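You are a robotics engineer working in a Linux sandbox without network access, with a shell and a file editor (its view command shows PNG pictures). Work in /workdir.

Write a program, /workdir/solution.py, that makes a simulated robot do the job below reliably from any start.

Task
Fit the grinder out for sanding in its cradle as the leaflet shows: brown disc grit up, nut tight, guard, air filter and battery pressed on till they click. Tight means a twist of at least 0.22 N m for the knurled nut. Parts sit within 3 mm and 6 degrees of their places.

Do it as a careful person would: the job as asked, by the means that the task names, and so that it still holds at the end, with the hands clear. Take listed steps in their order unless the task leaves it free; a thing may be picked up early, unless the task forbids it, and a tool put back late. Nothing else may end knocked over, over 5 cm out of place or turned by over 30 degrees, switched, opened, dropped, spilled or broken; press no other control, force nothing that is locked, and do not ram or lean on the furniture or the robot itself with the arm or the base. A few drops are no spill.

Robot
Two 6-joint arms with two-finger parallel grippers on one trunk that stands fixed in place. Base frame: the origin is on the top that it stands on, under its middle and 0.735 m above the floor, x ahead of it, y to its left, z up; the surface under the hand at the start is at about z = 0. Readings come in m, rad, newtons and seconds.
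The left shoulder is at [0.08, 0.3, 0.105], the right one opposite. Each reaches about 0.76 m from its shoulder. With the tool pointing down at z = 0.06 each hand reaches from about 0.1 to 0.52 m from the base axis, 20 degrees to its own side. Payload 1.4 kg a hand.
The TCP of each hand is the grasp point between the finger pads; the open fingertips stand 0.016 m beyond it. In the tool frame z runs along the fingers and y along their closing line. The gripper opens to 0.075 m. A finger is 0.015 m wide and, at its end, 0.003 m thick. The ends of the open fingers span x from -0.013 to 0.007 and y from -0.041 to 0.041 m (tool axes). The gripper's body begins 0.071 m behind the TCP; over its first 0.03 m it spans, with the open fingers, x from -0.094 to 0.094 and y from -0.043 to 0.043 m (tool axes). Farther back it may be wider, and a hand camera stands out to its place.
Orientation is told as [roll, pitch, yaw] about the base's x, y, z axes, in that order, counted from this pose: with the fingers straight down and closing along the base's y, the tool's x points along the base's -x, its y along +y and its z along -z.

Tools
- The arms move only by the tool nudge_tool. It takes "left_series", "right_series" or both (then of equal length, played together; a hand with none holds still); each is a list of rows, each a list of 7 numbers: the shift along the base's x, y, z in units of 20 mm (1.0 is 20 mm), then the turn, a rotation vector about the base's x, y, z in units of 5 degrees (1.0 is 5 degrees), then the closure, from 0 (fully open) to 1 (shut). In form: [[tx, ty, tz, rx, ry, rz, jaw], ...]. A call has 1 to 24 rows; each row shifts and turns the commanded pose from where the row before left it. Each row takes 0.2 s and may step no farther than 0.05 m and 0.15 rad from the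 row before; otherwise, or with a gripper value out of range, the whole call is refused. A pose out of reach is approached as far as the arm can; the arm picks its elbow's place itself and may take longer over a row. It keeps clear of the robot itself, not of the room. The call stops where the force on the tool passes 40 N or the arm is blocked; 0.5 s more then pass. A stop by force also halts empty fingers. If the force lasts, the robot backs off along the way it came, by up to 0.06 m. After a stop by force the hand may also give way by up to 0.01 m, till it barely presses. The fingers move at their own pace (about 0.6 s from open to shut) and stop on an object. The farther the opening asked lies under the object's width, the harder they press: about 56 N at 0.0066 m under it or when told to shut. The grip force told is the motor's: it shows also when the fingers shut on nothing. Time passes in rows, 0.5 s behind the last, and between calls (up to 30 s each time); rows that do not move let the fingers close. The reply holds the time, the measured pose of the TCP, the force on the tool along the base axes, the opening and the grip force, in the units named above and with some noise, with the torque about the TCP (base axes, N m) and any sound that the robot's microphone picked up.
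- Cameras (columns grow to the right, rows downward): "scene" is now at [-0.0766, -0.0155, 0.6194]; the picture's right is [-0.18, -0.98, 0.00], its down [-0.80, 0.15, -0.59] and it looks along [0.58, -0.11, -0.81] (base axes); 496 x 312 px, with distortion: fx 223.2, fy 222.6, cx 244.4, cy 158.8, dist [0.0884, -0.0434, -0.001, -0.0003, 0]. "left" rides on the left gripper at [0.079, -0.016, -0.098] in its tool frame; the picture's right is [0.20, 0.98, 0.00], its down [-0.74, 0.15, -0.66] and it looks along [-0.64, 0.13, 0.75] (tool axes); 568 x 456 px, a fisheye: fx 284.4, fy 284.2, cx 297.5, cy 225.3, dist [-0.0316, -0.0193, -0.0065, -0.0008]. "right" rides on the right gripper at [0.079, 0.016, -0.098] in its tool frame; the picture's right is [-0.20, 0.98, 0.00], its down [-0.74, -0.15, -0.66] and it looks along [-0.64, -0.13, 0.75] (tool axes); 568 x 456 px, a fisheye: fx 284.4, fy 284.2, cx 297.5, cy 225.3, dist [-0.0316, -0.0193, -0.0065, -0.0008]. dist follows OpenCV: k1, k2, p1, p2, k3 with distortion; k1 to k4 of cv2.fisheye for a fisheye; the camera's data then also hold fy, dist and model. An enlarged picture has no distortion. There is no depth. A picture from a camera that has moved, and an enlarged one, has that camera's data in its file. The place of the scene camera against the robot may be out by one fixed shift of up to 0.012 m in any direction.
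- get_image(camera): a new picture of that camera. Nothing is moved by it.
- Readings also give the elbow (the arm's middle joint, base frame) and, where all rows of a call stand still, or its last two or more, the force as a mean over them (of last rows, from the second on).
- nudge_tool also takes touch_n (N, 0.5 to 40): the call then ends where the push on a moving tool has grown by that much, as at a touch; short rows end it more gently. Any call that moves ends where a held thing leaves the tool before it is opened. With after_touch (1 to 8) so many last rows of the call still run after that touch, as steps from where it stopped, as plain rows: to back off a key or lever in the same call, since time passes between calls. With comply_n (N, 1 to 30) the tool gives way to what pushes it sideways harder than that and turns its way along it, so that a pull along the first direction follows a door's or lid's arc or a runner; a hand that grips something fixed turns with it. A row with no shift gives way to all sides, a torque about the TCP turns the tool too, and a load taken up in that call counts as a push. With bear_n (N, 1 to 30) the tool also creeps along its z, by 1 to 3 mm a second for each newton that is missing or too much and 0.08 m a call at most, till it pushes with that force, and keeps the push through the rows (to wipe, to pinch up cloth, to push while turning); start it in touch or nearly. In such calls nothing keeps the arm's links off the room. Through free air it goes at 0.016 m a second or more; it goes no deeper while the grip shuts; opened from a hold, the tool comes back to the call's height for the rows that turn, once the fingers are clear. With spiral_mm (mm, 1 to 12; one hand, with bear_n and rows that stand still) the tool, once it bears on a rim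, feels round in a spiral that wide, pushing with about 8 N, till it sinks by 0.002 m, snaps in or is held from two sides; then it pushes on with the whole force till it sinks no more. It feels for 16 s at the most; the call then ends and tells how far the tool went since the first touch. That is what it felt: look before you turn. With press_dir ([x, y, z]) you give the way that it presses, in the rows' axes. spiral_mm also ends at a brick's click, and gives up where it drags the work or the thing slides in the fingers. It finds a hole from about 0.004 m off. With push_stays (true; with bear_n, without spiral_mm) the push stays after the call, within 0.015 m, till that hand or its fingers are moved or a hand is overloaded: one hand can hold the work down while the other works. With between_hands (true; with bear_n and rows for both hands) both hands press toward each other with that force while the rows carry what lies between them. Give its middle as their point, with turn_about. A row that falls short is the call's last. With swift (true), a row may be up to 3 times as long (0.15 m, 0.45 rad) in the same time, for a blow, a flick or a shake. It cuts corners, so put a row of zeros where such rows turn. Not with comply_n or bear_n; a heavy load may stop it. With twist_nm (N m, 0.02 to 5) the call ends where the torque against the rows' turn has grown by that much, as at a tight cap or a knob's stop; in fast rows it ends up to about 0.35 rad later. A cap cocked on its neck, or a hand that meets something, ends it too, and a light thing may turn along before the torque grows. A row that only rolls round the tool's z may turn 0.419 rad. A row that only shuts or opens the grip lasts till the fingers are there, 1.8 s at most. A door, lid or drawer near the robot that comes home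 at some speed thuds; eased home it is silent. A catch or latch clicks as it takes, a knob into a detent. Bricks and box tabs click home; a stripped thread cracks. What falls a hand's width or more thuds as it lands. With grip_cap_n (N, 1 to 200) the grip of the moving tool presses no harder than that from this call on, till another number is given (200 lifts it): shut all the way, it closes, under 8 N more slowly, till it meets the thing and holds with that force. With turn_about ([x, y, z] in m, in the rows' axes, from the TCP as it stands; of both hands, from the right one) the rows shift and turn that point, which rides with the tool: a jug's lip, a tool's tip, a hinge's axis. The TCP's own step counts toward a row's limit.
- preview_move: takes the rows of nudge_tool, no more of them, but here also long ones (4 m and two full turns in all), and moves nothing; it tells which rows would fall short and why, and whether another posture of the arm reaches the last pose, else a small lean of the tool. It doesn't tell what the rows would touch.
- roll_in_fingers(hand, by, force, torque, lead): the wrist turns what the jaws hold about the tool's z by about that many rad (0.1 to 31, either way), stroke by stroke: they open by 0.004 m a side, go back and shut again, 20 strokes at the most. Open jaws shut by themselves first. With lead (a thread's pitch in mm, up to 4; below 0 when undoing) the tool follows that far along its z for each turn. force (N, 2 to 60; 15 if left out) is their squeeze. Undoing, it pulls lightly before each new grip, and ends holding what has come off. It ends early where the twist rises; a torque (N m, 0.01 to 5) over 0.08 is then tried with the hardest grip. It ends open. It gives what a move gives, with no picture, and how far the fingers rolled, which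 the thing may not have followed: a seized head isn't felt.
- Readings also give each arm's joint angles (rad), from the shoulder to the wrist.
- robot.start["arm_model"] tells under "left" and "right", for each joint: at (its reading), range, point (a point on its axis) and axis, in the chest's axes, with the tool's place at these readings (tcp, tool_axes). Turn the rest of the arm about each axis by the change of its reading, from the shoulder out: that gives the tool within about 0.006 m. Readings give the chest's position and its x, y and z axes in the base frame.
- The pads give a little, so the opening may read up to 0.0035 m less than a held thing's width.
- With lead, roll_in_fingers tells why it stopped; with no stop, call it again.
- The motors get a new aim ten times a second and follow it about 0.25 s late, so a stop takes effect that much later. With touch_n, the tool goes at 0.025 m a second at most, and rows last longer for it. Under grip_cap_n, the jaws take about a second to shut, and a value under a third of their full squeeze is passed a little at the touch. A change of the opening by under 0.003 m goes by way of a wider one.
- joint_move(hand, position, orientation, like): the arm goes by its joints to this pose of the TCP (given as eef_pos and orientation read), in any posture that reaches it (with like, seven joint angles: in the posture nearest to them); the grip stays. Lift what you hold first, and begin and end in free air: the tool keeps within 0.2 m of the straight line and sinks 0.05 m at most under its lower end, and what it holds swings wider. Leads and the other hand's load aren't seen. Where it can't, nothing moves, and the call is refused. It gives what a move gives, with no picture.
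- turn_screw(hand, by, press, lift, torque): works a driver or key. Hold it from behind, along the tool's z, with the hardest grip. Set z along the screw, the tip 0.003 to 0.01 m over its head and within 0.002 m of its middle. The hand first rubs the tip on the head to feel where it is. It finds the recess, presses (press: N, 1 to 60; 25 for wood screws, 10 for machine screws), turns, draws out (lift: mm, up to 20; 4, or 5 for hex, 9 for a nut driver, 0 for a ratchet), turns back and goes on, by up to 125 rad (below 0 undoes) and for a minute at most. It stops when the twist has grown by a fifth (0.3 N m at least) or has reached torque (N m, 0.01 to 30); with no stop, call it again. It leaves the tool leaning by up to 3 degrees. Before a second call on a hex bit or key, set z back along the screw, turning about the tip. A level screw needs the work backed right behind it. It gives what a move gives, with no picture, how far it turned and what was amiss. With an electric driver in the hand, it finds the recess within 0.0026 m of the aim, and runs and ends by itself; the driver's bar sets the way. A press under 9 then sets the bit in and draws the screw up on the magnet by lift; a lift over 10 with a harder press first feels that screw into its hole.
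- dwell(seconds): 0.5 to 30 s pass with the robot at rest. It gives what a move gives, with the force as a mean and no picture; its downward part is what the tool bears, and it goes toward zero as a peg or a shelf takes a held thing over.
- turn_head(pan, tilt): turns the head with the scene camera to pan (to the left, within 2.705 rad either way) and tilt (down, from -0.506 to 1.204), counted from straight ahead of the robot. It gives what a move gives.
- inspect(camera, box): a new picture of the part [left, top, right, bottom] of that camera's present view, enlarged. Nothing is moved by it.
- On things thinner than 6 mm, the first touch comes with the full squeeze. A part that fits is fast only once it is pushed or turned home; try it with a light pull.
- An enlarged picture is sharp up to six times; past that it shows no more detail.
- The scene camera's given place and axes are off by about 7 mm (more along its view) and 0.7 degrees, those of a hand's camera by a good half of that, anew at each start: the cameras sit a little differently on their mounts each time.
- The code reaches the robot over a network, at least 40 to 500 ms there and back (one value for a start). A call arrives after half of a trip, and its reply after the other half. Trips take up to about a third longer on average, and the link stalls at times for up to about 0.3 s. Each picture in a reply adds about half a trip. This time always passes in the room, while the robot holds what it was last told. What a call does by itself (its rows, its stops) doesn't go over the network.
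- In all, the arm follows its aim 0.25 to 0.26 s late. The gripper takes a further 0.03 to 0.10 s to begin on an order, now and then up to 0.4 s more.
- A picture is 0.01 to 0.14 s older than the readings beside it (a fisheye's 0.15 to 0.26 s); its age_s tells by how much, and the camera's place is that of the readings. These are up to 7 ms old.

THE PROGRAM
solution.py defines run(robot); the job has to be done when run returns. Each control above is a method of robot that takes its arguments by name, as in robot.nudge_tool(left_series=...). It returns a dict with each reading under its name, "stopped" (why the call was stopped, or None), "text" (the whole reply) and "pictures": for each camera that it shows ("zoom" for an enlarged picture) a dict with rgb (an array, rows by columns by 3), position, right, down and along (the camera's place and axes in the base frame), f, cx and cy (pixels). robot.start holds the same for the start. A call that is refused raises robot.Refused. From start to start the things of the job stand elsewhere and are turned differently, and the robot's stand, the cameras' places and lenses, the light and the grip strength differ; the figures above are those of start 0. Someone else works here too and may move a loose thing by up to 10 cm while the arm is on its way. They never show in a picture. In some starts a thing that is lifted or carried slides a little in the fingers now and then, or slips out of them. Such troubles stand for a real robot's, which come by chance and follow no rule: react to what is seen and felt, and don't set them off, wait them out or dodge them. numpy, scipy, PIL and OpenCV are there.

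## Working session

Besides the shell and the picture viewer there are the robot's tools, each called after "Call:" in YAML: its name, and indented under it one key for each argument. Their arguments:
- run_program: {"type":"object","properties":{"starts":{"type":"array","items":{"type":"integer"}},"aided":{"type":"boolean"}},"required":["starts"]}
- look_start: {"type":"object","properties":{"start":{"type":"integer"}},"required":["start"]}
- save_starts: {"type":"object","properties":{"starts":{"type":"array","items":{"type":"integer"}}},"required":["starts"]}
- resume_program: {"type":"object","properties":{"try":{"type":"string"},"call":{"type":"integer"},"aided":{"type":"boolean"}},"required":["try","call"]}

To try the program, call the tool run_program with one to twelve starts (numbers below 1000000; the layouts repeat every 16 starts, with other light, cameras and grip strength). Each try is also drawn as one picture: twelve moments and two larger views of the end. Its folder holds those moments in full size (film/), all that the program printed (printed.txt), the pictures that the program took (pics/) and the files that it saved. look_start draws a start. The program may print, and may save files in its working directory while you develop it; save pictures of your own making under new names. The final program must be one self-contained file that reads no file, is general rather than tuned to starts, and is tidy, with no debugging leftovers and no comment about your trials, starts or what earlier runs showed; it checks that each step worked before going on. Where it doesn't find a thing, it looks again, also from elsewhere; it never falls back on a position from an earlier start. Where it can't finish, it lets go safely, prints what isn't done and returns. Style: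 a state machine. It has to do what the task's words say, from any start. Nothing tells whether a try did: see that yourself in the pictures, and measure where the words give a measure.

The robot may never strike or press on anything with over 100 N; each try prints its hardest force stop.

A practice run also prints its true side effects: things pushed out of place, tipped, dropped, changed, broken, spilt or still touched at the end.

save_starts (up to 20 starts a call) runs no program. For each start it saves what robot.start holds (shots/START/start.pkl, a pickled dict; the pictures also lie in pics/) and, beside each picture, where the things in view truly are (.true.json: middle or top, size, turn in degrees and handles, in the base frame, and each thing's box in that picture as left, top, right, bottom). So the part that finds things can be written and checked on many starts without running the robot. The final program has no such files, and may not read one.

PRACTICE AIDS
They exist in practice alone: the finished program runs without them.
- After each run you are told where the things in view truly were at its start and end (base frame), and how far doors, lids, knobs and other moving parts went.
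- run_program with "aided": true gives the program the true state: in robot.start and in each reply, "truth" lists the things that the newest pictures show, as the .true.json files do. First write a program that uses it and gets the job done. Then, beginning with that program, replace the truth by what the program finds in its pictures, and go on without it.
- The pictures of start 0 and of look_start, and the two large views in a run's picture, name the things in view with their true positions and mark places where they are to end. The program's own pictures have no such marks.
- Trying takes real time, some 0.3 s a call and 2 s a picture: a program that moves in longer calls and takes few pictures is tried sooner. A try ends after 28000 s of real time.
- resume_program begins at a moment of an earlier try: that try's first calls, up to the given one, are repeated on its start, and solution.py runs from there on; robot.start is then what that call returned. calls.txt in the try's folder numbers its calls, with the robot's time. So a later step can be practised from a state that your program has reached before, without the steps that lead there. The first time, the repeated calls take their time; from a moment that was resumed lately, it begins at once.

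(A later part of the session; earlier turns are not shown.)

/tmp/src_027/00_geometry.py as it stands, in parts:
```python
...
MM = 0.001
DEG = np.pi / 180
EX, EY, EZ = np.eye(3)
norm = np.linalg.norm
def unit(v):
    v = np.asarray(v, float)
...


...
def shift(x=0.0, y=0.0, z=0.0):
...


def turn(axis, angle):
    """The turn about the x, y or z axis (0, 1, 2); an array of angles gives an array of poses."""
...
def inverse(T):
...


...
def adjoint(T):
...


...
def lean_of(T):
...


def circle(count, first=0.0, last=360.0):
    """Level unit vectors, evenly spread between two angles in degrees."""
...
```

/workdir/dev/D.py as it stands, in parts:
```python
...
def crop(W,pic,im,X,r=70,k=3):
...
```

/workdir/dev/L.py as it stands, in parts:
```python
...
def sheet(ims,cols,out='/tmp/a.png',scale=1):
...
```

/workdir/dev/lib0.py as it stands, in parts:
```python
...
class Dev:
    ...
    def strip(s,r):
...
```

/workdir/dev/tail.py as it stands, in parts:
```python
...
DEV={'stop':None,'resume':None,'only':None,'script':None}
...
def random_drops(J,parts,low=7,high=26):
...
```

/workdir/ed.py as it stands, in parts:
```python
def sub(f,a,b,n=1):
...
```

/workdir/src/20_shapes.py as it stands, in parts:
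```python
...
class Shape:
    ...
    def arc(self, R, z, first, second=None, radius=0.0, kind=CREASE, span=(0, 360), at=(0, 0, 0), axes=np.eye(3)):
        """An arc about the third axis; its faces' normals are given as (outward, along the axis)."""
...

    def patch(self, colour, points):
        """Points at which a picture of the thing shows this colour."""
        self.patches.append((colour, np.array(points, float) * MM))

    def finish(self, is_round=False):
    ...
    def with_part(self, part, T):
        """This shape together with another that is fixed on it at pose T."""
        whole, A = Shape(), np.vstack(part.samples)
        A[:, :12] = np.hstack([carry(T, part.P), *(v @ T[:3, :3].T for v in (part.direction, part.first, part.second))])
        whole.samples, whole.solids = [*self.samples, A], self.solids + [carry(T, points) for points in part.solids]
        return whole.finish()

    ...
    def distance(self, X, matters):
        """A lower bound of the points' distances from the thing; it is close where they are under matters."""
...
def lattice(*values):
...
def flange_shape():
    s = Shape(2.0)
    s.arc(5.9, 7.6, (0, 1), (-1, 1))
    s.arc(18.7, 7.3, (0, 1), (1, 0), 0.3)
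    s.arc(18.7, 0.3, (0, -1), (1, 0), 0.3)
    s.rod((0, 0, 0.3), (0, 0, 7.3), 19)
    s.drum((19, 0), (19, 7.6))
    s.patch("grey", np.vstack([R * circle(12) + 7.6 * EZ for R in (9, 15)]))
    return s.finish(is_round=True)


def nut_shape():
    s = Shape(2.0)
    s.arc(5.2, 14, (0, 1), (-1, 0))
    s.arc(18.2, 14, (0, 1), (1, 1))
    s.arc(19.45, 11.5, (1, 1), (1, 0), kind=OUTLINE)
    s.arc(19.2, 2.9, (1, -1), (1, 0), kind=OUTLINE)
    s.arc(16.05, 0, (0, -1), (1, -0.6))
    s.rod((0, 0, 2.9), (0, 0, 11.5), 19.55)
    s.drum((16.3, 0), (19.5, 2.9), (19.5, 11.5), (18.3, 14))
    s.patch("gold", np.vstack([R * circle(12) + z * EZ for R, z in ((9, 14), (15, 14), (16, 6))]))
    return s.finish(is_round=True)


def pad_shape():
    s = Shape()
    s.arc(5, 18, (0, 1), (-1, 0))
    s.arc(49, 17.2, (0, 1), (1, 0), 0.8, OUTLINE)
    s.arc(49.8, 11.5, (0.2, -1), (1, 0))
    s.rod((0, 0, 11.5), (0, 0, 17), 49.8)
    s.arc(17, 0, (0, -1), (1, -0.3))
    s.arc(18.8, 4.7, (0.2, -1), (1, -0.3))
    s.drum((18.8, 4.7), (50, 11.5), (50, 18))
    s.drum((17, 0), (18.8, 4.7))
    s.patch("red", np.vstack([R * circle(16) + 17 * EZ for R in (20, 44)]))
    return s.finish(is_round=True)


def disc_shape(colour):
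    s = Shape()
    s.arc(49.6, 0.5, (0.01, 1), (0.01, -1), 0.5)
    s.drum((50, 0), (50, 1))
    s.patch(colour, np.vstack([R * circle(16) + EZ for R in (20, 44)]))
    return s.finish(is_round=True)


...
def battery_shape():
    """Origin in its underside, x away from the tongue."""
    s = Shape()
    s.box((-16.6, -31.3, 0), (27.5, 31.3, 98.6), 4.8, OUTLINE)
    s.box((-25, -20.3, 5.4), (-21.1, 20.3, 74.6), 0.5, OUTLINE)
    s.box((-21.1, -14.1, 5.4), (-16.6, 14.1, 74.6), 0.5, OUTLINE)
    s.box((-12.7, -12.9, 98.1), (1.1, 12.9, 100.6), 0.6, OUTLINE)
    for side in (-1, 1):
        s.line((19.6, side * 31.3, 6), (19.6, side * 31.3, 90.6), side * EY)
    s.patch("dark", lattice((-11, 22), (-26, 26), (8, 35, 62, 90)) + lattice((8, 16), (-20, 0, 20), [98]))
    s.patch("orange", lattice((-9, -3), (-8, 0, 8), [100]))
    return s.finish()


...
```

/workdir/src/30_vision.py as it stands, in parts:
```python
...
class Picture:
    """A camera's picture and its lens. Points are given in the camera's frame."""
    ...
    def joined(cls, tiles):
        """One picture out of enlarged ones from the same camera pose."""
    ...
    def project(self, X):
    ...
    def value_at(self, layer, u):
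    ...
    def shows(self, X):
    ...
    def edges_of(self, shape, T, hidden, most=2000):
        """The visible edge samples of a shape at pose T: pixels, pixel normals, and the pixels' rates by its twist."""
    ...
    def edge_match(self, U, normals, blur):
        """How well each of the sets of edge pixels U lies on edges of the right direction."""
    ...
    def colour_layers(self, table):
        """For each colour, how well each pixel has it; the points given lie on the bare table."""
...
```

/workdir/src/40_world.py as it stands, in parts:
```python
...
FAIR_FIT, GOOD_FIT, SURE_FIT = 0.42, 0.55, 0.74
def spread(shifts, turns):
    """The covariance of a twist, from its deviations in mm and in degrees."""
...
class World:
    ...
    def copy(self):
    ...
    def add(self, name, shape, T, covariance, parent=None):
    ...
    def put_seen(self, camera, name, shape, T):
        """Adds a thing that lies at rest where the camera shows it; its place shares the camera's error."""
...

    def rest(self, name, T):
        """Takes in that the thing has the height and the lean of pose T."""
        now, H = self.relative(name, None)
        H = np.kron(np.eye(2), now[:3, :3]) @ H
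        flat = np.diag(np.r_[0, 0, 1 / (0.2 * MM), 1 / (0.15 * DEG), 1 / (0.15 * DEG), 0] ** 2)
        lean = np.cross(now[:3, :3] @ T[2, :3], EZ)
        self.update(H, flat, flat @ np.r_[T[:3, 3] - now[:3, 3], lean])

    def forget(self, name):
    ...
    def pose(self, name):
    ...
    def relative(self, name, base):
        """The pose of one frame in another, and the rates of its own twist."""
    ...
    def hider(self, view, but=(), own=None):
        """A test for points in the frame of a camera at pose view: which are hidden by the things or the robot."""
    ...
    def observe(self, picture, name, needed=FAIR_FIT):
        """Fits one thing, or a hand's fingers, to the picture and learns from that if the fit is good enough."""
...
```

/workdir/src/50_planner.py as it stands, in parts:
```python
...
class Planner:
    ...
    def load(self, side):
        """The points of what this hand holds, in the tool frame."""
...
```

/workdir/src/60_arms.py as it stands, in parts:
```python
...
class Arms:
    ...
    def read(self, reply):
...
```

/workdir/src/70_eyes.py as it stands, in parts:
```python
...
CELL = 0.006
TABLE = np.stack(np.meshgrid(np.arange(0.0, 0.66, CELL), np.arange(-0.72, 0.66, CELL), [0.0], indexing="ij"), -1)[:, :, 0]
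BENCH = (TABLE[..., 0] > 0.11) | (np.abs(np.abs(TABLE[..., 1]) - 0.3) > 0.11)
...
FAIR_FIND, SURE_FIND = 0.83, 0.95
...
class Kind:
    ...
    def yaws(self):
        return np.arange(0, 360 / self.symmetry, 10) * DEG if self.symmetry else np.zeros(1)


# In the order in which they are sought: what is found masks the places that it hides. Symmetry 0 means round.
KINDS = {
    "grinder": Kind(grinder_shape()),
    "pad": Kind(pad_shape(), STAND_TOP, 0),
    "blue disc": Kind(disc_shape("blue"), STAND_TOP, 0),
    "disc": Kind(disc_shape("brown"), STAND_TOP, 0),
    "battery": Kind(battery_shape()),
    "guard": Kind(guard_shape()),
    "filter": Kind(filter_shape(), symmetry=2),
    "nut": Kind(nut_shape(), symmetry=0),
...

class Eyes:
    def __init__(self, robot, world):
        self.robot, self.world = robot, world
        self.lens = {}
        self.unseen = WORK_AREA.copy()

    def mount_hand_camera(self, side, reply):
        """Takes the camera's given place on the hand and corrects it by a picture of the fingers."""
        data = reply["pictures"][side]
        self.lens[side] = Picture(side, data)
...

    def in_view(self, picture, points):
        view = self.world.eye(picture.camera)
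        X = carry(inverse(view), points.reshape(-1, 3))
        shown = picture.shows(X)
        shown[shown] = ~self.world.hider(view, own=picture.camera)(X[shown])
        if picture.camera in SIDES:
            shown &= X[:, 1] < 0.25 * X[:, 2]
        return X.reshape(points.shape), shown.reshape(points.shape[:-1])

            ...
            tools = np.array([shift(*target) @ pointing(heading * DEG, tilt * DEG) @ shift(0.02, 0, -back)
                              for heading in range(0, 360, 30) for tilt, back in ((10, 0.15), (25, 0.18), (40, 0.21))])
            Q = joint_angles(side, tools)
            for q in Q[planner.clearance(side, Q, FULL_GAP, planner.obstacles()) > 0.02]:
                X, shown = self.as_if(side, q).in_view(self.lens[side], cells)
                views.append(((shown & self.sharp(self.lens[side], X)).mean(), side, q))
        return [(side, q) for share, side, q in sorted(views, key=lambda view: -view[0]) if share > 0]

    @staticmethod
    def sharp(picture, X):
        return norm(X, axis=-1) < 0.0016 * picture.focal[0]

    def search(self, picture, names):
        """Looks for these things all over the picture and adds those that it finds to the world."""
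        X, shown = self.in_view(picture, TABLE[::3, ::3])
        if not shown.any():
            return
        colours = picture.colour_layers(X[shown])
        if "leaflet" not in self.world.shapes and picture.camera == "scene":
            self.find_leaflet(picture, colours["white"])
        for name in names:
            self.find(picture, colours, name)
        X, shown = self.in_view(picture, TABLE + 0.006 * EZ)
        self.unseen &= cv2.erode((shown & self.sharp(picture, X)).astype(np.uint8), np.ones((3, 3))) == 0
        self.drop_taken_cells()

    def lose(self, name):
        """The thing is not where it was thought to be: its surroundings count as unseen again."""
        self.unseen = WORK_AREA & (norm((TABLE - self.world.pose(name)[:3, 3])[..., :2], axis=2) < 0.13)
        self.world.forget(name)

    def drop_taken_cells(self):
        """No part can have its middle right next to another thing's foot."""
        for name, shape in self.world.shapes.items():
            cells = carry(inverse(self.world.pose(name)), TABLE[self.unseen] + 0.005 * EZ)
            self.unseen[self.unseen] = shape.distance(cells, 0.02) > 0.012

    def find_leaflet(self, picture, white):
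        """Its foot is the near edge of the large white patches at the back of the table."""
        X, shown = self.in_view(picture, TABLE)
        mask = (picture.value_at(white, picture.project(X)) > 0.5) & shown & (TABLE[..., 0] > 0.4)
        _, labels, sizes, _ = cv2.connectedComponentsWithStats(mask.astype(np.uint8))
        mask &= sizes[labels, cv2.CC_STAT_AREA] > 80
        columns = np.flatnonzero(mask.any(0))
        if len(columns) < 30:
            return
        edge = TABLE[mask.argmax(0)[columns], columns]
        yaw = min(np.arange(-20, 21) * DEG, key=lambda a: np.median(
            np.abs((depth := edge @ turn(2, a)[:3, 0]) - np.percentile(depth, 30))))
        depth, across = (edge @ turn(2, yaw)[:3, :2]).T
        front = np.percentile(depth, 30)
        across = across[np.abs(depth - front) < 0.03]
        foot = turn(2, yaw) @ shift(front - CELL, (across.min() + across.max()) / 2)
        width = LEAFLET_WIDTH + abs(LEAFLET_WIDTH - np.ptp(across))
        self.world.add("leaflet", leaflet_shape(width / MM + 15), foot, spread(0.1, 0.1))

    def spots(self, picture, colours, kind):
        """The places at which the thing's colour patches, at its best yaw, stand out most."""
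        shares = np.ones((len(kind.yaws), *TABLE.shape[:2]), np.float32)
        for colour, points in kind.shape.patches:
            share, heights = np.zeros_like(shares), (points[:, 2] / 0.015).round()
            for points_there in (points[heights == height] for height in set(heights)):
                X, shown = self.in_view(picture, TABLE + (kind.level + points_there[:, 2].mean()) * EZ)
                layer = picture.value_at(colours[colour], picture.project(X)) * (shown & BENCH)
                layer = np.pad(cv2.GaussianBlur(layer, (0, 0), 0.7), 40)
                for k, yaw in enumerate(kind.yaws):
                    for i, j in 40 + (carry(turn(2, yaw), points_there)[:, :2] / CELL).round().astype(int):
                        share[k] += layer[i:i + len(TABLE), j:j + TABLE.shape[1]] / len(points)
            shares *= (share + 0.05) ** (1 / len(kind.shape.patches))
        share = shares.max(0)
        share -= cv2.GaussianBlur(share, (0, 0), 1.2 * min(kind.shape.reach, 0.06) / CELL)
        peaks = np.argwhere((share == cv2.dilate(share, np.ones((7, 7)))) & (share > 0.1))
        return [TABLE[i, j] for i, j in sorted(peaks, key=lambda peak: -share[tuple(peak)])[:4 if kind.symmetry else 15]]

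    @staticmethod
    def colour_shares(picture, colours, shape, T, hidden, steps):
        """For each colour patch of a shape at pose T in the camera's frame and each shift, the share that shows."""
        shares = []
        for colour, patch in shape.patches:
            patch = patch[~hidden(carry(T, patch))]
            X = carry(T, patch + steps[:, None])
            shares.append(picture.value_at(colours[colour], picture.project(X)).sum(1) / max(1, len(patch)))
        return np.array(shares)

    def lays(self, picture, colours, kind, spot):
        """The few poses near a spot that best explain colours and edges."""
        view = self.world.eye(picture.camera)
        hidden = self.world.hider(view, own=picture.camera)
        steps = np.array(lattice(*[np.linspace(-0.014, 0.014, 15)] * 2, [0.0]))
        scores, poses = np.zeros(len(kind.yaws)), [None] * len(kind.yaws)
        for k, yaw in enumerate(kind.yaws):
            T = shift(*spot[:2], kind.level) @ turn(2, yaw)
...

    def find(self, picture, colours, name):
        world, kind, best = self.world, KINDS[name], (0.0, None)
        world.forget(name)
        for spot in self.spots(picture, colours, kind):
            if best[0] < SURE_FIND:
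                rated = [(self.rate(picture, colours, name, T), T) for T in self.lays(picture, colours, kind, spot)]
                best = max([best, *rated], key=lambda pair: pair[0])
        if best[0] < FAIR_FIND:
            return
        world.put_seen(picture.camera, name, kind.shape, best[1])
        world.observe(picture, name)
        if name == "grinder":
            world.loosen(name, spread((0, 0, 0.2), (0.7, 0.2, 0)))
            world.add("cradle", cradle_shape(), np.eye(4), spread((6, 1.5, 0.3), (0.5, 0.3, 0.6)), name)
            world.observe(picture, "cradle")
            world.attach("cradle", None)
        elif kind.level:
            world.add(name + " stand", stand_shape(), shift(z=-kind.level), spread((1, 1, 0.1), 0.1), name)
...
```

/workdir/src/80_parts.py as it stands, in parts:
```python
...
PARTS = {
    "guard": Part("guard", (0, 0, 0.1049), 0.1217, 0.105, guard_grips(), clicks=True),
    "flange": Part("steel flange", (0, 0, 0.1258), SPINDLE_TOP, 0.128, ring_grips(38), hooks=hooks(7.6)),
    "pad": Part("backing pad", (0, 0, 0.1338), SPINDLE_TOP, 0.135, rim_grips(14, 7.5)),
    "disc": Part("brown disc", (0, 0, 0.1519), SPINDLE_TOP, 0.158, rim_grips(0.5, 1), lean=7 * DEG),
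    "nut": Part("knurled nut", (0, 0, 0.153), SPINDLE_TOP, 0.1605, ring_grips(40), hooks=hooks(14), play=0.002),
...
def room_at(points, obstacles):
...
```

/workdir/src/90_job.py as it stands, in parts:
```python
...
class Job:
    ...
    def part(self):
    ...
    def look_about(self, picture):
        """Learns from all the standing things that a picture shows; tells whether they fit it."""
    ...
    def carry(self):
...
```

```bash
cd /workdir; grep -h "side effects" runs/03[05]_start{1,34,43,36,37}/*.txt 2>/dev/null | head; ls runs/036_start33; cat > /tmp/l.py <<'E'
import glob,re,ast
rows={}
for d in sorted(glob.glob('/workdir/runs/036_start*')):
    h=None
    for l in open(d+'/dev.txt'):
        if 'DROPPED' in l: h=l.split('DROPPED')[1].split(None,1)[1].strip()
        if 'LIES' in l:
            name,t=l.split('LIES')[1].strip().split(None,1); t=ast.literal_eval(t)
            rows.setdefault(name,[]).append(f"{d[-2:]} from {h:22s} "+(f"at {t['centre']} tilt {t['tilt']} z {t['foot_top_z']} size {t['size']}" if t else 'unseen'))
for n,r in rows.items(): print(n); print('\n'.join(r))
E
python3 /tmp/l.py | sed -e 's/  */ /g'; grep -h LIES runs/036_start33/dev.txt | head -1
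```

```text
calls.txt
cp
dev.txt
film
film.png
log.pkl
ov
pics
printed.txt
solution.py
guard
33 from [ 235.5 -209.7 194. ] at [0.244, -0.266, 0.027] tilt 0 z [0.0, 0.054] size [0.095, 0.118, 0.054]
44 from [ 314.1 -201.2 170.2] at [0.286, -0.272, 0.027] tilt 0 z [0.0, 0.054] size [0.095, 0.118, 0.054]
45 from [ 187.8 -187. 101.2] at [0.14, -0.18, 0.032] tilt 22 z [-0.019, 0.082] size [0.095, 0.118, 0.054]
46 from [ 132.9 -542.7 134.1] at [0.113, -0.498, 0.027] tilt 0 z [0.0, 0.054] size [0.095, 0.118, 0.054]
47 from [ 280.5 -529.7 191.7] at [0.244, -0.645, 0.027] tilt 0 z [0.0, 0.054] size [0.095, 0.118, 0.054]
48 from [ 353.8 -326.7 199. ] at [0.346, -0.436, 0.027] tilt 0 z [0.0, 0.054] size [0.095, 0.118, 0.054]
49 from [ 204.5 -249.9 172. ] at [0.194, -0.3, 0.027] tilt 0 z [0.0, 0.054] size [0.095, 0.118, 0.054]
50 from [ 341.7 -232. 211.4] at [0.285, -0.266, 0.027] tilt 0 z [0.0, 0.054] size [0.095, 0.118, 0.054]
51 from [ 213.5 -142.2 159.4] at [0.172, -0.154, 0.027] tilt 0 z [0.0, 0.054] size [0.095, 0.118, 0.054]
52 from [130.1 -66.8 128.6] at [0.118, -0.114, 0.027] tilt 0 z [0.0, 0.054] size [0.095, 0.118, 0.054]
53 from [ 412.1 -268.9 138.9] at [0.412, -0.333, 0.027] tilt 0 z [0.0, 0.054] size [0.095, 0.118, 0.054]
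54 from [ 319.8 -424.8 124.9] at [0.344, -0.369, 0.031] tilt 25 z [-0.019, 0.081] size [0.095, 0.118, 0.054]
flange
33 from [263.7 135.2 54.6] at [0.264, 0.147, 0.004] tilt 0 z [0.0, 0.008] size [0.038, 0.038, 0.008]
44 from [98.6 70.3 76.8] at [0.093, 0.073, 0.004] tilt 0 z [0.0, 0.008] size [0.038, 0.038, 0.008]
45 from [177.7 86.8 74.2] at [0.175, 0.08, 0.004] tilt 0 z [0.0, 0.008] size [0.038, 0.038, 0.008]
46 from [273.6 136.4 96.5] at [0.269, 0.141, 0.004] tilt 0 z [0.0, 0.008] size [0.038, 0.038, 0.008]
47 from [198.3 -75.7 143.1] at [0.206, -0.077, 0.004] tilt 0 z [0.0, 0.008] size [0.038, 0.038, 0.008]
48 from [283.6 -30.9 195. ] at [0.257, -0.03, 0.004] tilt 0 z [0.0, 0.008] size [0.038, 0.038, 0.008]
49 from [361. 79. 205.2] at [0.273, 0.194, 0.004] tilt 180 z [0.0, 0.008] size [0.038, 0.038, 0.008]
50 from [260.5 -75.7 70.8] at [0.265, -0.081, 0.004] tilt 0 z [0.0, 0.008] size [0.038, 0.038, 0.008]
51 from [352.8 90.9 206.8] at [0.182, 0.046, 0.004] tilt 0 z [0.0, 0.008] size [0.038, 0.038, 0.008]
52 from [250.7 71.7 66. ] at [0.265, 0.073, 0.004] tilt 0 z [0.0, 0.008] size [0.038, 0.038, 0.008]
53 from [352.5 101.7 231.9] at [0.228, 0.056, 0.004] tilt 180 z [0.0, 0.008] size [0.038, 0.038, 0.008]
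54 from [ 73.8 124.8 127.8] at [0.083, 0.122, 0.004] tilt 0 z [0.0, 0.008] size [0.038, 0.038, 0.008]
pad
33 from [281.3 170.5 167.6] at [0.339, 0.308, 0.013] tilt 175 z [-0.002, 0.029] size [0.1, 0.1, 0.018]
44 from [320.4 50.4 267.3] at [0.365, 0.263, 0.041] tilt 57 z [-0.023, 0.105] size [0.1, 0.1, 0.018]
45 from [358.1 242.6 190.9] at [0.284, 0.273, 0.048] tilt 77 z [-0.005, 0.102] size [0.1, 0.1, 0.018]
46 from [348.3 -63. 263. ] at [0.447, -0.075, 0.012] tilt 11 z [-0.009, 0.034] size [0.1, 0.1, 0.018]
47 from [302.5 62.4 182.9] at [0.274, -0.035, 0.018] tilt 169 z [-0.001, 0.038] size [0.1, 0.1, 0.018]
48 from [324.8 -34. 240. ] at [0.146, 0.174, 0.009] tilt 0 z [0.0, 0.018] size [0.1, 0.1, 0.018]
49 from [305. 130.4 219. ] at [0.267, 0.196, 0.042] tilt 135 z [-0.007, 0.09] size [0.1, 0.1, 0.018]
50 from [333.3 53.6 222.5] at [0.377, 0.191, 0.021] tilt 176 z [0.007, 0.035] size [0.1, 0.1, 0.018]
51 from [305.7 60.4 239. ] at [0.241, 0.15, 0.009] tilt 180 z [0.0, 0.018] size [0.1, 0.1, 0.018]
52 from [318.5 36.3 245.2] at [0.21, 0.127, 0.009] tilt 180 z [0.0, 0.018] size [0.1, 0.1, 0.018]
53 from [331.1 60.8 224.1] at [0.376, 0.157, 0.05] tilt 108 z [-0.002, 0.103] size [0.1, 0.1, 0.018]
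54 from [301.4 82.9 221.3] at [0.407, 0.089, 0.133] tilt 111 z [0.082, 0.183] size [0.1, 0.1, 0.018]
disc
33 from [393.5 263.9 160.8] at [0.458, 0.184, 0.005] tilt 5 z [-0.001, 0.011] size [0.1, 0.1, 0.001]
44 from [451.2 265.4 155.1] at [0.426, 0.249, 0.079] tilt 48 z [0.036, 0.122] size [0.1, 0.1, 0.001]
45 from [393.4 268.4 159.3] at [0.463, 0.162, 0.009] tilt 171 z [-0.003, 0.02] size [0.1, 0.1, 0.001]
47 from [440.2 63.7 197.3] at [0.375, -0.008, 0.012] tilt 5 z [0.006, 0.018] size [0.1, 0.1, 0.001]
48 from [439.5 178.9 156. ] at [0.458, 0.086, 0.01] tilt 10 z [-0.004, 0.023] size [0.1, 0.1, 0.001]
49 from [421.2 270. 166.2] at [0.435, 0.188, 0.031] tilt 38 z [-0.005, 0.067] size [0.1, 0.1, 0.001]
51 from [374. 188.6 191.3] at [0.419, 0.189, 0.032] tilt 39 z [-0.013, 0.076] size [0.1, 0.1, 0.001]
52 from [382. 153.6 218.5] at [0.45, 0.152, 0.01] tilt 11 z [-0.004, 0.024] size [0.1, 0.1, 0.001]
53 from [421.5 291.4 160.5] at [0.41, 0.201, 0.035] tilt 44 z [-0.004, 0.075] size [0.1, 0.1, 0.001]
54 from [378.5 266.9 163.4] at [0.477, 0.224, 0.024] tilt 28 z [-0.007, 0.055] size [0.1, 0.1, 0.001]
nut
33 from [279.9 -39.9 181.6] at [0.231, -0.138, 0.02] tilt 90 z [-0.001, 0.041] size [0.04, 0.04, 0.014]
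44 from [329.6 58.9 208.7] at [0.253, -0.022, 0.007] tilt 0 z [0.0, 0.014] size [0.04, 0.04, 0.014]
45 from [ 404.8 -195.1 176.9] at [0.396, -0.228, 0.007] tilt 0 z [0.0, 0.014] size [0.04, 0.04, 0.014]
47 from [ 313.8 -432.8 69.4] at [0.313, -0.437, 0.007] tilt 0 z [0.0, 0.014] size [0.04, 0.04, 0.014]
49 from [ 363.7 -233.3 186.4] at [0.357, -0.226, 0.02] tilt 90 z [-0.008, 0.048] size [0.04, 0.04, 0.014]
51 from [475.1 8. 219.8] at [0.479, 0.02, 0.007] tilt 0 z [0.0, 0.014] size [0.04, 0.04, 0.014]
52 from [ 324.1 -277.4 144.8] at [0.336, -0.291, 0.007] tilt 0 z [0.0, 0.014] size [0.04, 0.04, 0.014]
53 from [340.5 86.8 232.9] at [0.287, 0.027, 0.016] tilt 151 z [-0.003, 0.035] size [0.04, 0.04, 0.014]
54 from [ 252.2 -128.5 71. ] at [0.269, -0.13, 0.007] tilt 0 z [0.0, 0.014] size [0.04, 0.04, 0.014]
filter
33 from [275.6 -66.6 178.9] at [0.074, -0.148, 0.022] tilt 0 z [0.0, 0.044] size [0.042, 0.057, 0.044]
44 from [ 410.2 -264. 175.7] at [0.416, -0.271, 0.022] tilt 0 z [0.0, 0.044] size [0.042, 0.057, 0.044]
45 from [386.2 -91.5 190.3] at [0.479, 0.019, 0.022] tilt 0 z [0.0, 0.044] size [0.042, 0.057, 0.044]
47 from [ 368.6 -262.9 212.5] at [0.132, -0.296, 0.022] tilt 180 z [0.0, 0.044] size [0.042, 0.057, 0.044]
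49 from [227.3 -66.8 187.9] at [0.263, -0.013, 0.022] tilt 180 z [0.0, 0.044] size [0.042, 0.057, 0.044]
51 from [139.9 19.4 170.4] at [0.182, -0.054, 0.022] tilt 180 z [0.0, 0.044] size [0.042, 0.057, 0.044]
52 from [ 505.5 -289.3 154.7] at [0.542, -0.316, 0.022] tilt 0 z [0.0, 0.044] size [0.042, 0.057, 0.044]
53 from [189.6 252.3 258.4] at [0.306, 0.467, 0.022] tilt 180 z [0.0, 0.044] size [0.042, 0.057, 0.044]
54 from [339.9 -50.6 165.4] at [0.081, -0.034, 0.022] tilt 180 z [0.0, 0.044] size [0.042, 0.057, 0.044]
battery
33 from [ 494.6 -312.6 170.4] at [0.49, -0.33, 0.05] tilt 0 z [0.0, 0.1] size [0.052, 0.062, 0.1]
44 from [ 371.7 -156.5 227.4] at [0.39, -0.238, 0.026] tilt 90 z [0.0, 0.053] size [0.052, 0.062, 0.1]
45 from [262.9 -38.3 193.2] at [0.186, -0.106, 0.029] tilt 90 z [-0.002, 0.061] size [0.052, 0.062, 0.1]
47 from [ 437. -575.6 145.4] at [0.425, -0.571, 0.05] tilt 0 z [0.0, 0.1] size [0.052, 0.062, 0.1]
49 from [ 435.2 -257.4 183.9] at [0.449, -0.363, 0.031] tilt 90 z [0.0, 0.062] size [0.052, 0.062, 0.1]
51 from [ 365. -187.2 245.7] at [0.286, -0.265, 0.031] tilt 90 z [0.0, 0.062] size [0.052, 0.062, 0.1]
52 from [ 354.8 -171.8 251.8] at [0.273, -0.198, 0.031] tilt 90 z [0.0, 0.062] size [0.052, 0.062, 0.1]
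53 from [ 311.6 -196.4 214.9] at [0.231, -0.267, 0.026] tilt 90 z [0.0, 0.053] size [0.052, 0.062, 0.1]
54 from [ 444. -244.1 165.2] at [0.376, -0.247, 0.026] tilt 90 z [0.0, 0.053] size [0.052, 0.062, 0.1]
[ 37  190s] LIES guard {'name': 'black guard', 'centre': [0.244, -0.266, 0.027], 'size': [0.095, 0.118, 0.054], 'yaw': -156.0, 'tilt': 0, 'foot_top_z': [0.0, 0.054]}
```

```bash
cd /workdir && cat > dev/fallen.py <<'E'
exec(open('/workdir/dev/C.py').read())
import ast
def fallen(parts,run='036'):
    """yields start, name, truth, (cp call, survey picture), (cp call, side, hand picture)"""
    for d in sorted(glob.glob(f'/workdir/runs/{run}_start*')):
        L=None; lines=open(d+'/dev.txt').read().split('\n'); num=lambda l:int(l[1:].split()[0])
        for k,l in enumerate(lines):
            if '] SURVEY' in l and l.split()[-1] in parts:
                name=l.split()[-1]; L=L or pickle.load(open(d+'/log.pkl','rb')); c0,c1=num(l),num(lines[k+1]); t=ast.literal_eval(lines[k+1].split('LIES')[1].strip().split(None,1)[1])
                pic=Picture.joined([Picture('scene',L[i][2]['pictures']['zoom']) for i in range(c0+1,c1+1)])
                n=next((x for x in lines[k+2:k+5] if 'NEAR' in x),None); near=None
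                if n: s=n.split()[-1]; near=(num(n),s,Picture(s,L[num(n)+1][2]['pictures'][s]))
                yield os.path.basename(d),name,t,(c0,pic),near
_cp=cp
def cp(run,call):
    J=_cp(run,call)
    for n in list(J.world.shapes):
        if n.endswith('lump'): J.world.forget(n)
    return J
E
cat > /tmp/v.py <<'E'
exec(open('/workdir/dev/fallen.py').read())
ims=[]
for run,name,t,(c,pic),near in fallen(['pad','disc']):
    J=cp(run,c); im=crop(J.world,pic,pic.rgb,t['centre'],r=90,k=1); cv2.putText(im,f"{run[-2:]} {name} {t['tilt']}",(2,12),0,0.45,(255,255,0),1); ims.append(im)
sheet(ims,8)
E
python3 /tmp/v.py
```

```text
(no output)
```

View /tmp/a.png

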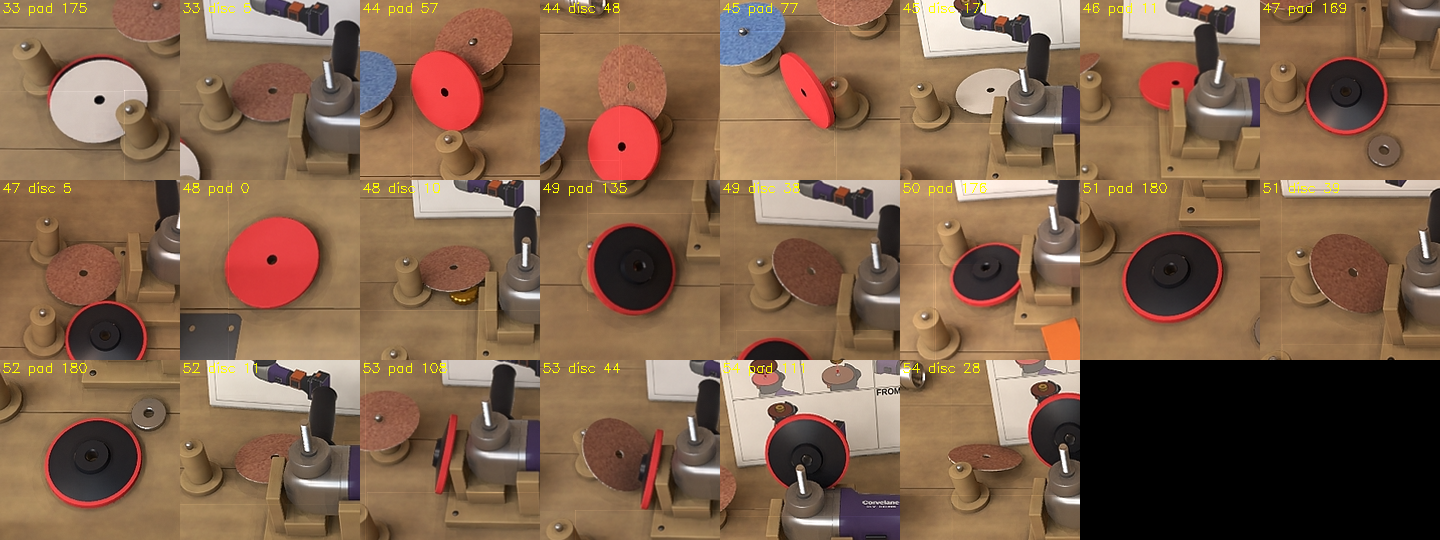

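```bash
cd /workdir
cat > /tmp/v.py <<'E'
exec(open('/workdir/dev/fallen.py').read())
ims=[]
want={('49','flange'),('53','flange'),('48','flange'),('51','flange'),('53','nut'),('49','nut'),('44','nut'),('33','nut'),('51','pad'),('52','pad'),('45','disc'),('49','disc'),('54','guard'),('49','filter'),('53','battery')}
for run,name,t,(c,pic),near in fallen(list(PARTS)):
    if (run[-2:],name) not in want or not near: continue
    J=cp(run,near[0]); r=45 if name in('nut','flange') else 90; im=crop(J.world,near[2],near[2].rgb,t['centre'],r=r,k=270/2/r); cv2.putText(im,f"{run[-2:]} {name} {t['tilt']}",(2,12),0,0.45,(255,255,0),1); ims.append(im)
sheet(ims,5)
E
python3 /tmp/v.py
```

```text
(no output)
```

View /tmp/a.png

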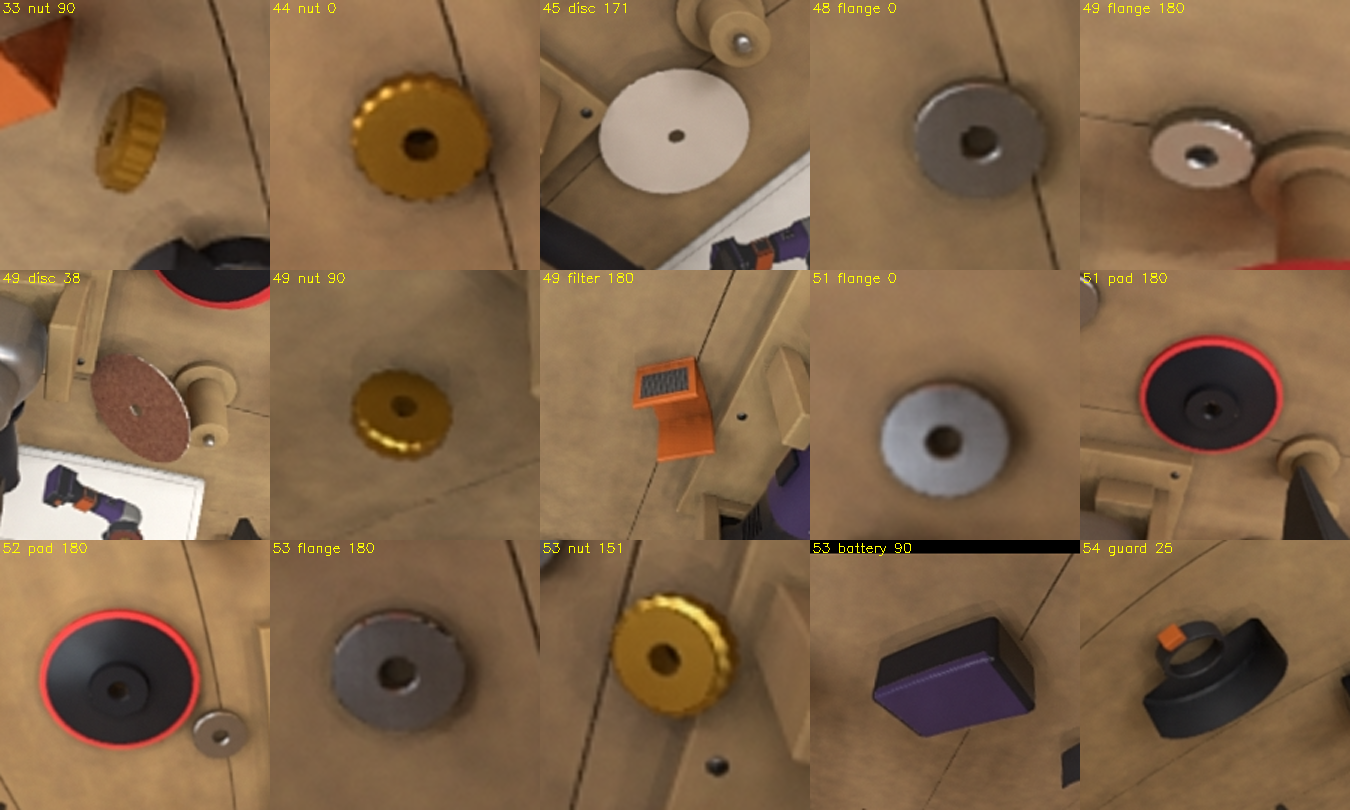

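```bash
cd /workdir && cp -r src /tmp/src_v1 && cp -r src dev/src_v1 && cat > /tmp/e.py <<'E'
from ed import sub
S='20_shapes.py'
sub(S,'''    def patch(self, colour, points):
        """Points at which a picture of the thing shows this colour."""
        self.patches.append((colour, np.array(points, float) * MM))''','''    def patch(self, colour, points, facing=(0, 0, 0)):
        """Points at which a picture of the thing shows this colour, if it is taken from the side that they face."""
        self.patches.append((colour, np.array(points, float) * MM, np.array(facing)))''')
sub(S,'''        return whole.finish()''','''        whole.patches = self.patches + [(colour, carry(T, points), T[:3, :3] @ facing) for colour, points, facing in part.patches]
        return whole.finish()''')
sub(S,'''    s.arc(5.9, 7.6, (0, 1), (-1, 1))
''','''    s.arc(5.9, 7.6, (0, 1), (-1, 1))
    s.arc(5.9, 0, (0, -1), (-1, -1))
''')
sub(S,'''    s.arc(5.2, 14, (0, 1), (-1, 0))
''','''    s.arc(5.2, 14, (0, 1), (-1, 0))
    s.arc(5.2, 0, (0, -1), (-1, 0))
''')
sub(S,'''    s.patch("red", np.vstack([R * circle(16) + 17 * EZ for R in (20, 44)]))
''','''    s.patch("red", np.vstack([R * circle(16) + 17 * EZ for R in (20, 44)]), EZ)
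    s.patch("dark", np.vstack([R * circle(16) + 8 * EZ for R in (20, 38)]), -EZ)
    s.patch("red", 48 * circle(16) + 11.5 * EZ, -EZ)
''')
sub(S,'''    s.patch(colour, np.vstack([R * circle(16) + EZ for R in (20, 44)]))
''','''    for paint, facing in ((colour, EZ), ("white", -EZ)):
        s.patch(paint, np.vstack([R * circle(16) + 0.5 * EZ for R in (20, 44)]), facing)
''')
sub(S,'''    s.patch("orange", lattice((-9, -3), (-8, 0, 8), [100]))
''','''    s.patch("orange", lattice((-9, -3), (-8, 0, 8), [100]), EZ)
    s.patch("purple", lattice([27], (-20, 0, 20), (15, 50, 85)), EX)
''')
W='40_world.py'
sub(W,'''    def rest(self, name, T):''','''    def put_guessed(self, camera, name, shape, T, turns):
        """Adds a thing that may lie or lean anyhow; one picture tells little about its distance."""
        ray, about_middle = unit(carry(inverse(T), self.eye(camera)[None, :3, 3])[0] - shape.middle), adjoint(shift(*shape.middle))
        covariance = spread(3, turns) + np.pad(np.outer(ray, ray) * 0.025 ** 2, (0, 3))
        self.add(name, shape, T, about_middle @ covariance @ about_middle.T)

    def rest(self, name, T):''')
Y='70_eyes.py'
sub(Y,'''        return np.arange(0, 360 / self.symmetry, 10) * DEG if self.symmetry else np.zeros(1)
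''','''        return np.arange(0, 360 / self.symmetry, 10) * DEG if self.symmetry else np.zeros(1)

    @property
    def attitudes(self):
        """Turns that cover all the ways in which it may have come to rest after a fall."""
        if not self.symmetry:
            return np.array([turn(2, yaw) @ turn(1, lean) @ turn(2, -yaw) for lean in np.arange(0, 181, 18) * DEG
                             for yaw in np.linspace(0, 2 * np.pi, 1 + int(19 * np.sin(lean)), endpoint=False)])
        ups = [up for up in lattice(*[(-1, 0, 1)] * 3) if 0 < np.abs(up).sum() < 3 and (self.symmetry == 1 or up[:2] >= (0, 0))]
        return np.array([turn(2, yaw) @ turn(1, -np.arccos(unit(up)[2])) @ turn(2, -np.arctan2(up[1], up[0]))
                         for up in ups for yaw in np.arange(0, 360, 15) * DEG])
''')
sub(Y,'''    def in_view(self, picture, points):''','''    def in_view(self, picture, points, but=()):''')
sub(Y,'''self.world.hider(view, own=picture.camera)(X[shown])''','''self.world.hider(view, but, picture.camera)(X[shown])''')
sub(Y,'''        for colour, points in kind.shape.patches:
            share, heights''','''        patches = [(colour, points) for colour, points, facing in kind.shape.patches if facing[2] > 0 or not facing.any()]
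        for colour, points in patches:
            share, heights''')
sub(Y,'''            shares *= (share + 0.05) ** (1 / len(kind.shape.patches))
        share = shares.max(0)
        share -= cv2.GaussianBlur(share, (0, 0), 1.2 * min(kind.shape.reach, 0.06) / CELL)
        peaks = np.argwhere((share == cv2.dilate(share, np.ones((7, 7)))) & (share > 0.1))
        return [TABLE[i, j] for i, j in sorted(peaks, key=lambda peak: -share[tuple(peak)])[:4 if kind.symmetry else 15]]
''','''            shares *= (share + 0.05) ** (1 / len(patches))
        return peaks_of(shares.max(0), kind.shape)[:4 if kind.symmetry else 15]

    def blots(self, picture, colours, shape):
        """The points of the table behind patches of a shape's colours that no known thing accounts for."""
        share = np.zeros(TABLE.shape[:2], np.float32)
        for colour in {patch[0] for patch in shape.patches}:
            unlike = [name for name, known in self.world.shapes.items()
                      if name != "leaflet" and all(patch[0] != colour for patch in known.patches)]
            X, shown = self.in_view(picture, TABLE, unlike)
            share = np.maximum(share, picture.value_at(colours[colour], picture.project(X)) * (shown & BENCH))
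        return peaks_of(cv2.GaussianBlur(share, (0, 0), 0.35 * shape.reach / CELL), shape)[:4 if shape.reach > 0.04 else 8]
''')
sub(Y,'''class Eyes:
''','''def peaks_of(share, shape):
    """The points of the table at which a share stands out, the most marked first."""
    share = share - cv2.GaussianBlur(share, (0, 0), 1.2 * min(shape.reach, 0.06) / CELL)
    peaks = np.argwhere((share == cv2.dilate(share, np.ones((7, 7)))) & (share > 0.1))
    return [TABLE[i, j] for i, j in sorted(peaks, key=lambda peak: -share[tuple(peak)])]


class Eyes:
''')
s=open('src/'+Y).read()
a=s.index('    @staticmethod\n    def colour_shares'); b=s.index('    def find(self, picture, colours, name)')
s=s[:a]+'''    @staticmethod
    def colour_shares(picture, colours, shape, T, hidden, steps):
        """For each colour patch that faces the camera, with the shape at pose T in its frame, and each shift: the share that shows."""
        shares = []
        for colour, patch, facing in shape.patches:
            if facing @ (inverse(T)[:3, 3] - patch[0]) >= -0.001:
                patch = patch[~hidden(carry(T, patch))]
                X = carry(T, patch + steps[:, None])
                shares.append(picture.value_at(colours[colour], picture.project(X)).sum(1) / max(1, len(patch)))
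        return np.array(shares)

    def lays(self, picture, colours, shape, poses, reach):
        """Shifts each of the poses across the table to where it best explains colours and edges; returns the best."""
        view = self.world.eye(picture.camera)
        hidden = self.world.hider(view, own=picture.camera)
        grid = np.array(lattice(*[np.linspace(-reach, reach, 15)] * 2, [0.0]))
        scores, poses = np.zeros(len(poses)), np.array(poses)
        for k, T in enumerate(poses):
            u, normals, rates = picture.edges_of(shape, inverse(view) @ T, hidden, most=120)
            if len(u) < 25:
                continue
            blur, steps = 2.5 if reach / 7 * norm(rates[:, :, :2], axis=1).mean() < 5 else 4.0, grid @ T[:3, :3]
            edges = picture.edge_match(u + np.einsum("nai,ki->kna", rates[:, :, :3], steps), normals, blur)
            shares = self.colour_shares(picture, colours, shape, inverse(view) @ T, hidden, steps)
            score = np.where(shares[0] > 0.3, edges + 0.3 * shares[0] + 0.15 * shares[1:].sum(0), 0)
            scores[k], poses[k] = score.max(), T @ shift(*steps[score.argmax()])
        alike = np.einsum("aij,bij->ab", poses[:, :3, :3], poses[:, :3, :3]) > 1 + 2 * np.cos(25 * DEG)
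        peaks = (scores >= (alike * scores).max(1)) & (scores > 0.75 * scores.max())
        return [(scores[k], poses[k]) for k in np.argsort(-scores) if peaks[k]]

    def rate(self, world, picture, colours, name):
        """Fits a thing of that world to the picture and tells how well it fits; zero if it does not."""
        shape, fit = world.shapes[name], world.observe(picture, name)
        T = world.relative(name, picture.camera + " camera")[0]
        whole = picture.edges_of(shape, T, lambda X: np.zeros(len(X), bool))[0]
        hidden = world.hider(world.eye(picture.camera), (name,), picture.camera)
        shares = self.colour_shares(picture, colours, shape, T, hidden, np.zeros((1, 3)))[:, 0]
        if fit.quality < GOOD_FIT or fit.count < max(30, 0.45 * len(whole)) or shares[0] < 0.3:
            return 0.0
        return fit.quality + 0.3 * shares.mean()

    def fallen_poses(self, camera, kind, spot):
        """Sets of poses on the line of sight to a spot: on the table, and on the first thing that this line meets."""
        eye, shape = self.world.eye(camera)[:3, 3], kind.shape
        line = spot + np.outer(np.arange(0, 0.18, 0.004), (eye - spot) / eye[2])
        met = line[room_at(line, [(known, self.world.pose(name)) for name, known in self.world.shapes.items()]) < 0, 2]
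        turns = kind.attitudes @ shift(*-shape.middle)
        heights = -carry(turns, shape.skin)[..., 2].min(1)
        return [[shift(*spot + (eye - spot) / eye[2] * max(height, ground + heights.min())) @ T for T, height in zip(turns, heights)]
                for ground in {0.0, *met[met > 0.02][-1:]}]

    def guesses(self, picture, colours, name):
        """Poses that a fallen part may have by this picture, each with its rating and covariance, the best first."""
        kind, guesses = KINDS[name], []
        lays = [lay for spot in self.blots(picture, colours, kind.shape) for poses in self.fallen_poses(picture.camera, kind, spot)
                for lay in self.lays(picture, colours, kind.shape, poses, 0.021)[:8]]
        for _, T in sorted(lays, key=lambda lay: -lay[0])[:16]:
            world = self.world.copy()
            for turns in (14, 6):
                world.put_guessed(picture.camera, name, kind.shape, T, turns)
                rating, T = self.rate(world, picture, colours, name), world.pose(name)
            if rating:
                guesses.append((rating, T, world.covariance[world.slot[name], world.slot[name]]))
        return sorted(guesses, key=lambda guess: -guess[0])

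    def confirm(self, picture, colours, name, guesses):
        """Adds the part to the world if one of the guesses from another picture fits this one too."""
        def rated(world, guess):
            world.add(name, KINDS[name].shape, guess[1], 2 * guess[2] + spread(1, 1))
            return self.rate(world, picture, colours, name)

        ratings = [rated(self.world.copy(), guess) for guess in guesses]
        if max(ratings, default=0) > FAIR_FIND:
            rated(self.world, max(zip(ratings, guesses), key=lambda pair: 2 * pair[0] + pair[1][0])[1])

'''+s[b:]
s=s.replace('''                rated = [(self.rate(picture, colours, name, T), T) for T in self.lays(picture, colours, kind, spot)]
                best = max([best, *rated], key=lambda pair: pair[0])
''','''                for _, T in self.lays(picture, colours, kind.shape, shift(*spot[:2], kind.level) @ turn(2, kind.yaws), 0.014)[:3]:
                    twin = world.copy()
                    twin.put_seen(picture.camera, name, kind.shape, T)
                    best = max(best, (self.rate(twin, picture, colours, name), T), key=lambda pair: pair[0])
''')
s=s.replace('''    def search(self, picture, names):
        """Looks for these things all over the picture and adds those that it finds to the world."""
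        X, shown = self.in_view(picture, TABLE[::3, ::3])
        if not shown.any():
            return
        colours = picture.colour_layers(X[shown])
''','''    def colours_of(self, picture):
        X, shown = self.in_view(picture, TABLE[::3, ::3])
        return picture.colour_layers(X[shown]) if shown.any() else None

    def search(self, picture, names):
        """Looks for these things all over the picture and adds those that it finds to the world."""
        colours = self.colours_of(picture)
        if not colours:
            return
''')
open('src/'+Y,'w').write(s)
E
PYTHONPATH=. python3 /tmp/e.py
cat > /tmp/v.py <<'E'
exec(open('/workdir/dev/fallen.py').read())
np.set_printoptions(precision=0)
parts=sys.argv[1].split(','); only=sys.argv[2].split(',') if len(sys.argv)>2 else None; ims=[]
def err(name,T,t):
    return f"{(carry(T,KINDS[name].shape.middle[None])[0]-t['centre'])*1000} lean {lean_of(T)/DEG:.0f}"
for run,name,t,(c,pic),near in fallen(parts):
    if only and run[-2:] not in only: continue
    t0=time.time(); J=cp(run,c); G=J.eyes.guesses(pic,J.eyes.colours_of(pic),name); o=f"{run[-2:]} {name} true {t['tilt']}: "+(f"{len(G)} {G[0][0]:.2f} {err(name,G[0][1],t)}" if G else 'none')+f" ({time.time()-t0:.0f}s)"
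    if near:
        J=cp(run,near[0]); P=near[2]; J.look_about(P); col=J.eyes.colours_of(P); J.eyes.confirm(P,col,name,G)
        if name in J.world.shapes: o+=f" => {err(name,J.world.pose(name),t)}"
        else:
            G=J.eyes.guesses(P,col,name); o+=" | near "+(f"{len(G)} {G[0][0]:.2f} {err(name,G[0][1],t)}" if G else 'none')
    print(o,flush=True)
E
(python3 /tmp/v.py pad,nut,filter > /tmp/o1 2>&1 &  OMP_NUM_THREADS=1 python3 /tmp/v.py disc,battery,guard,flange > /tmp/o2 2>&1; wait); sort -k2,2 -s /tmp/o1 /tmp/o2 | sed -e 's/  */ /g'
```

```text
Still running in the background as job /tmp/bash_jobs.1000/c14d4b6e06f4 (pid 9346).
```

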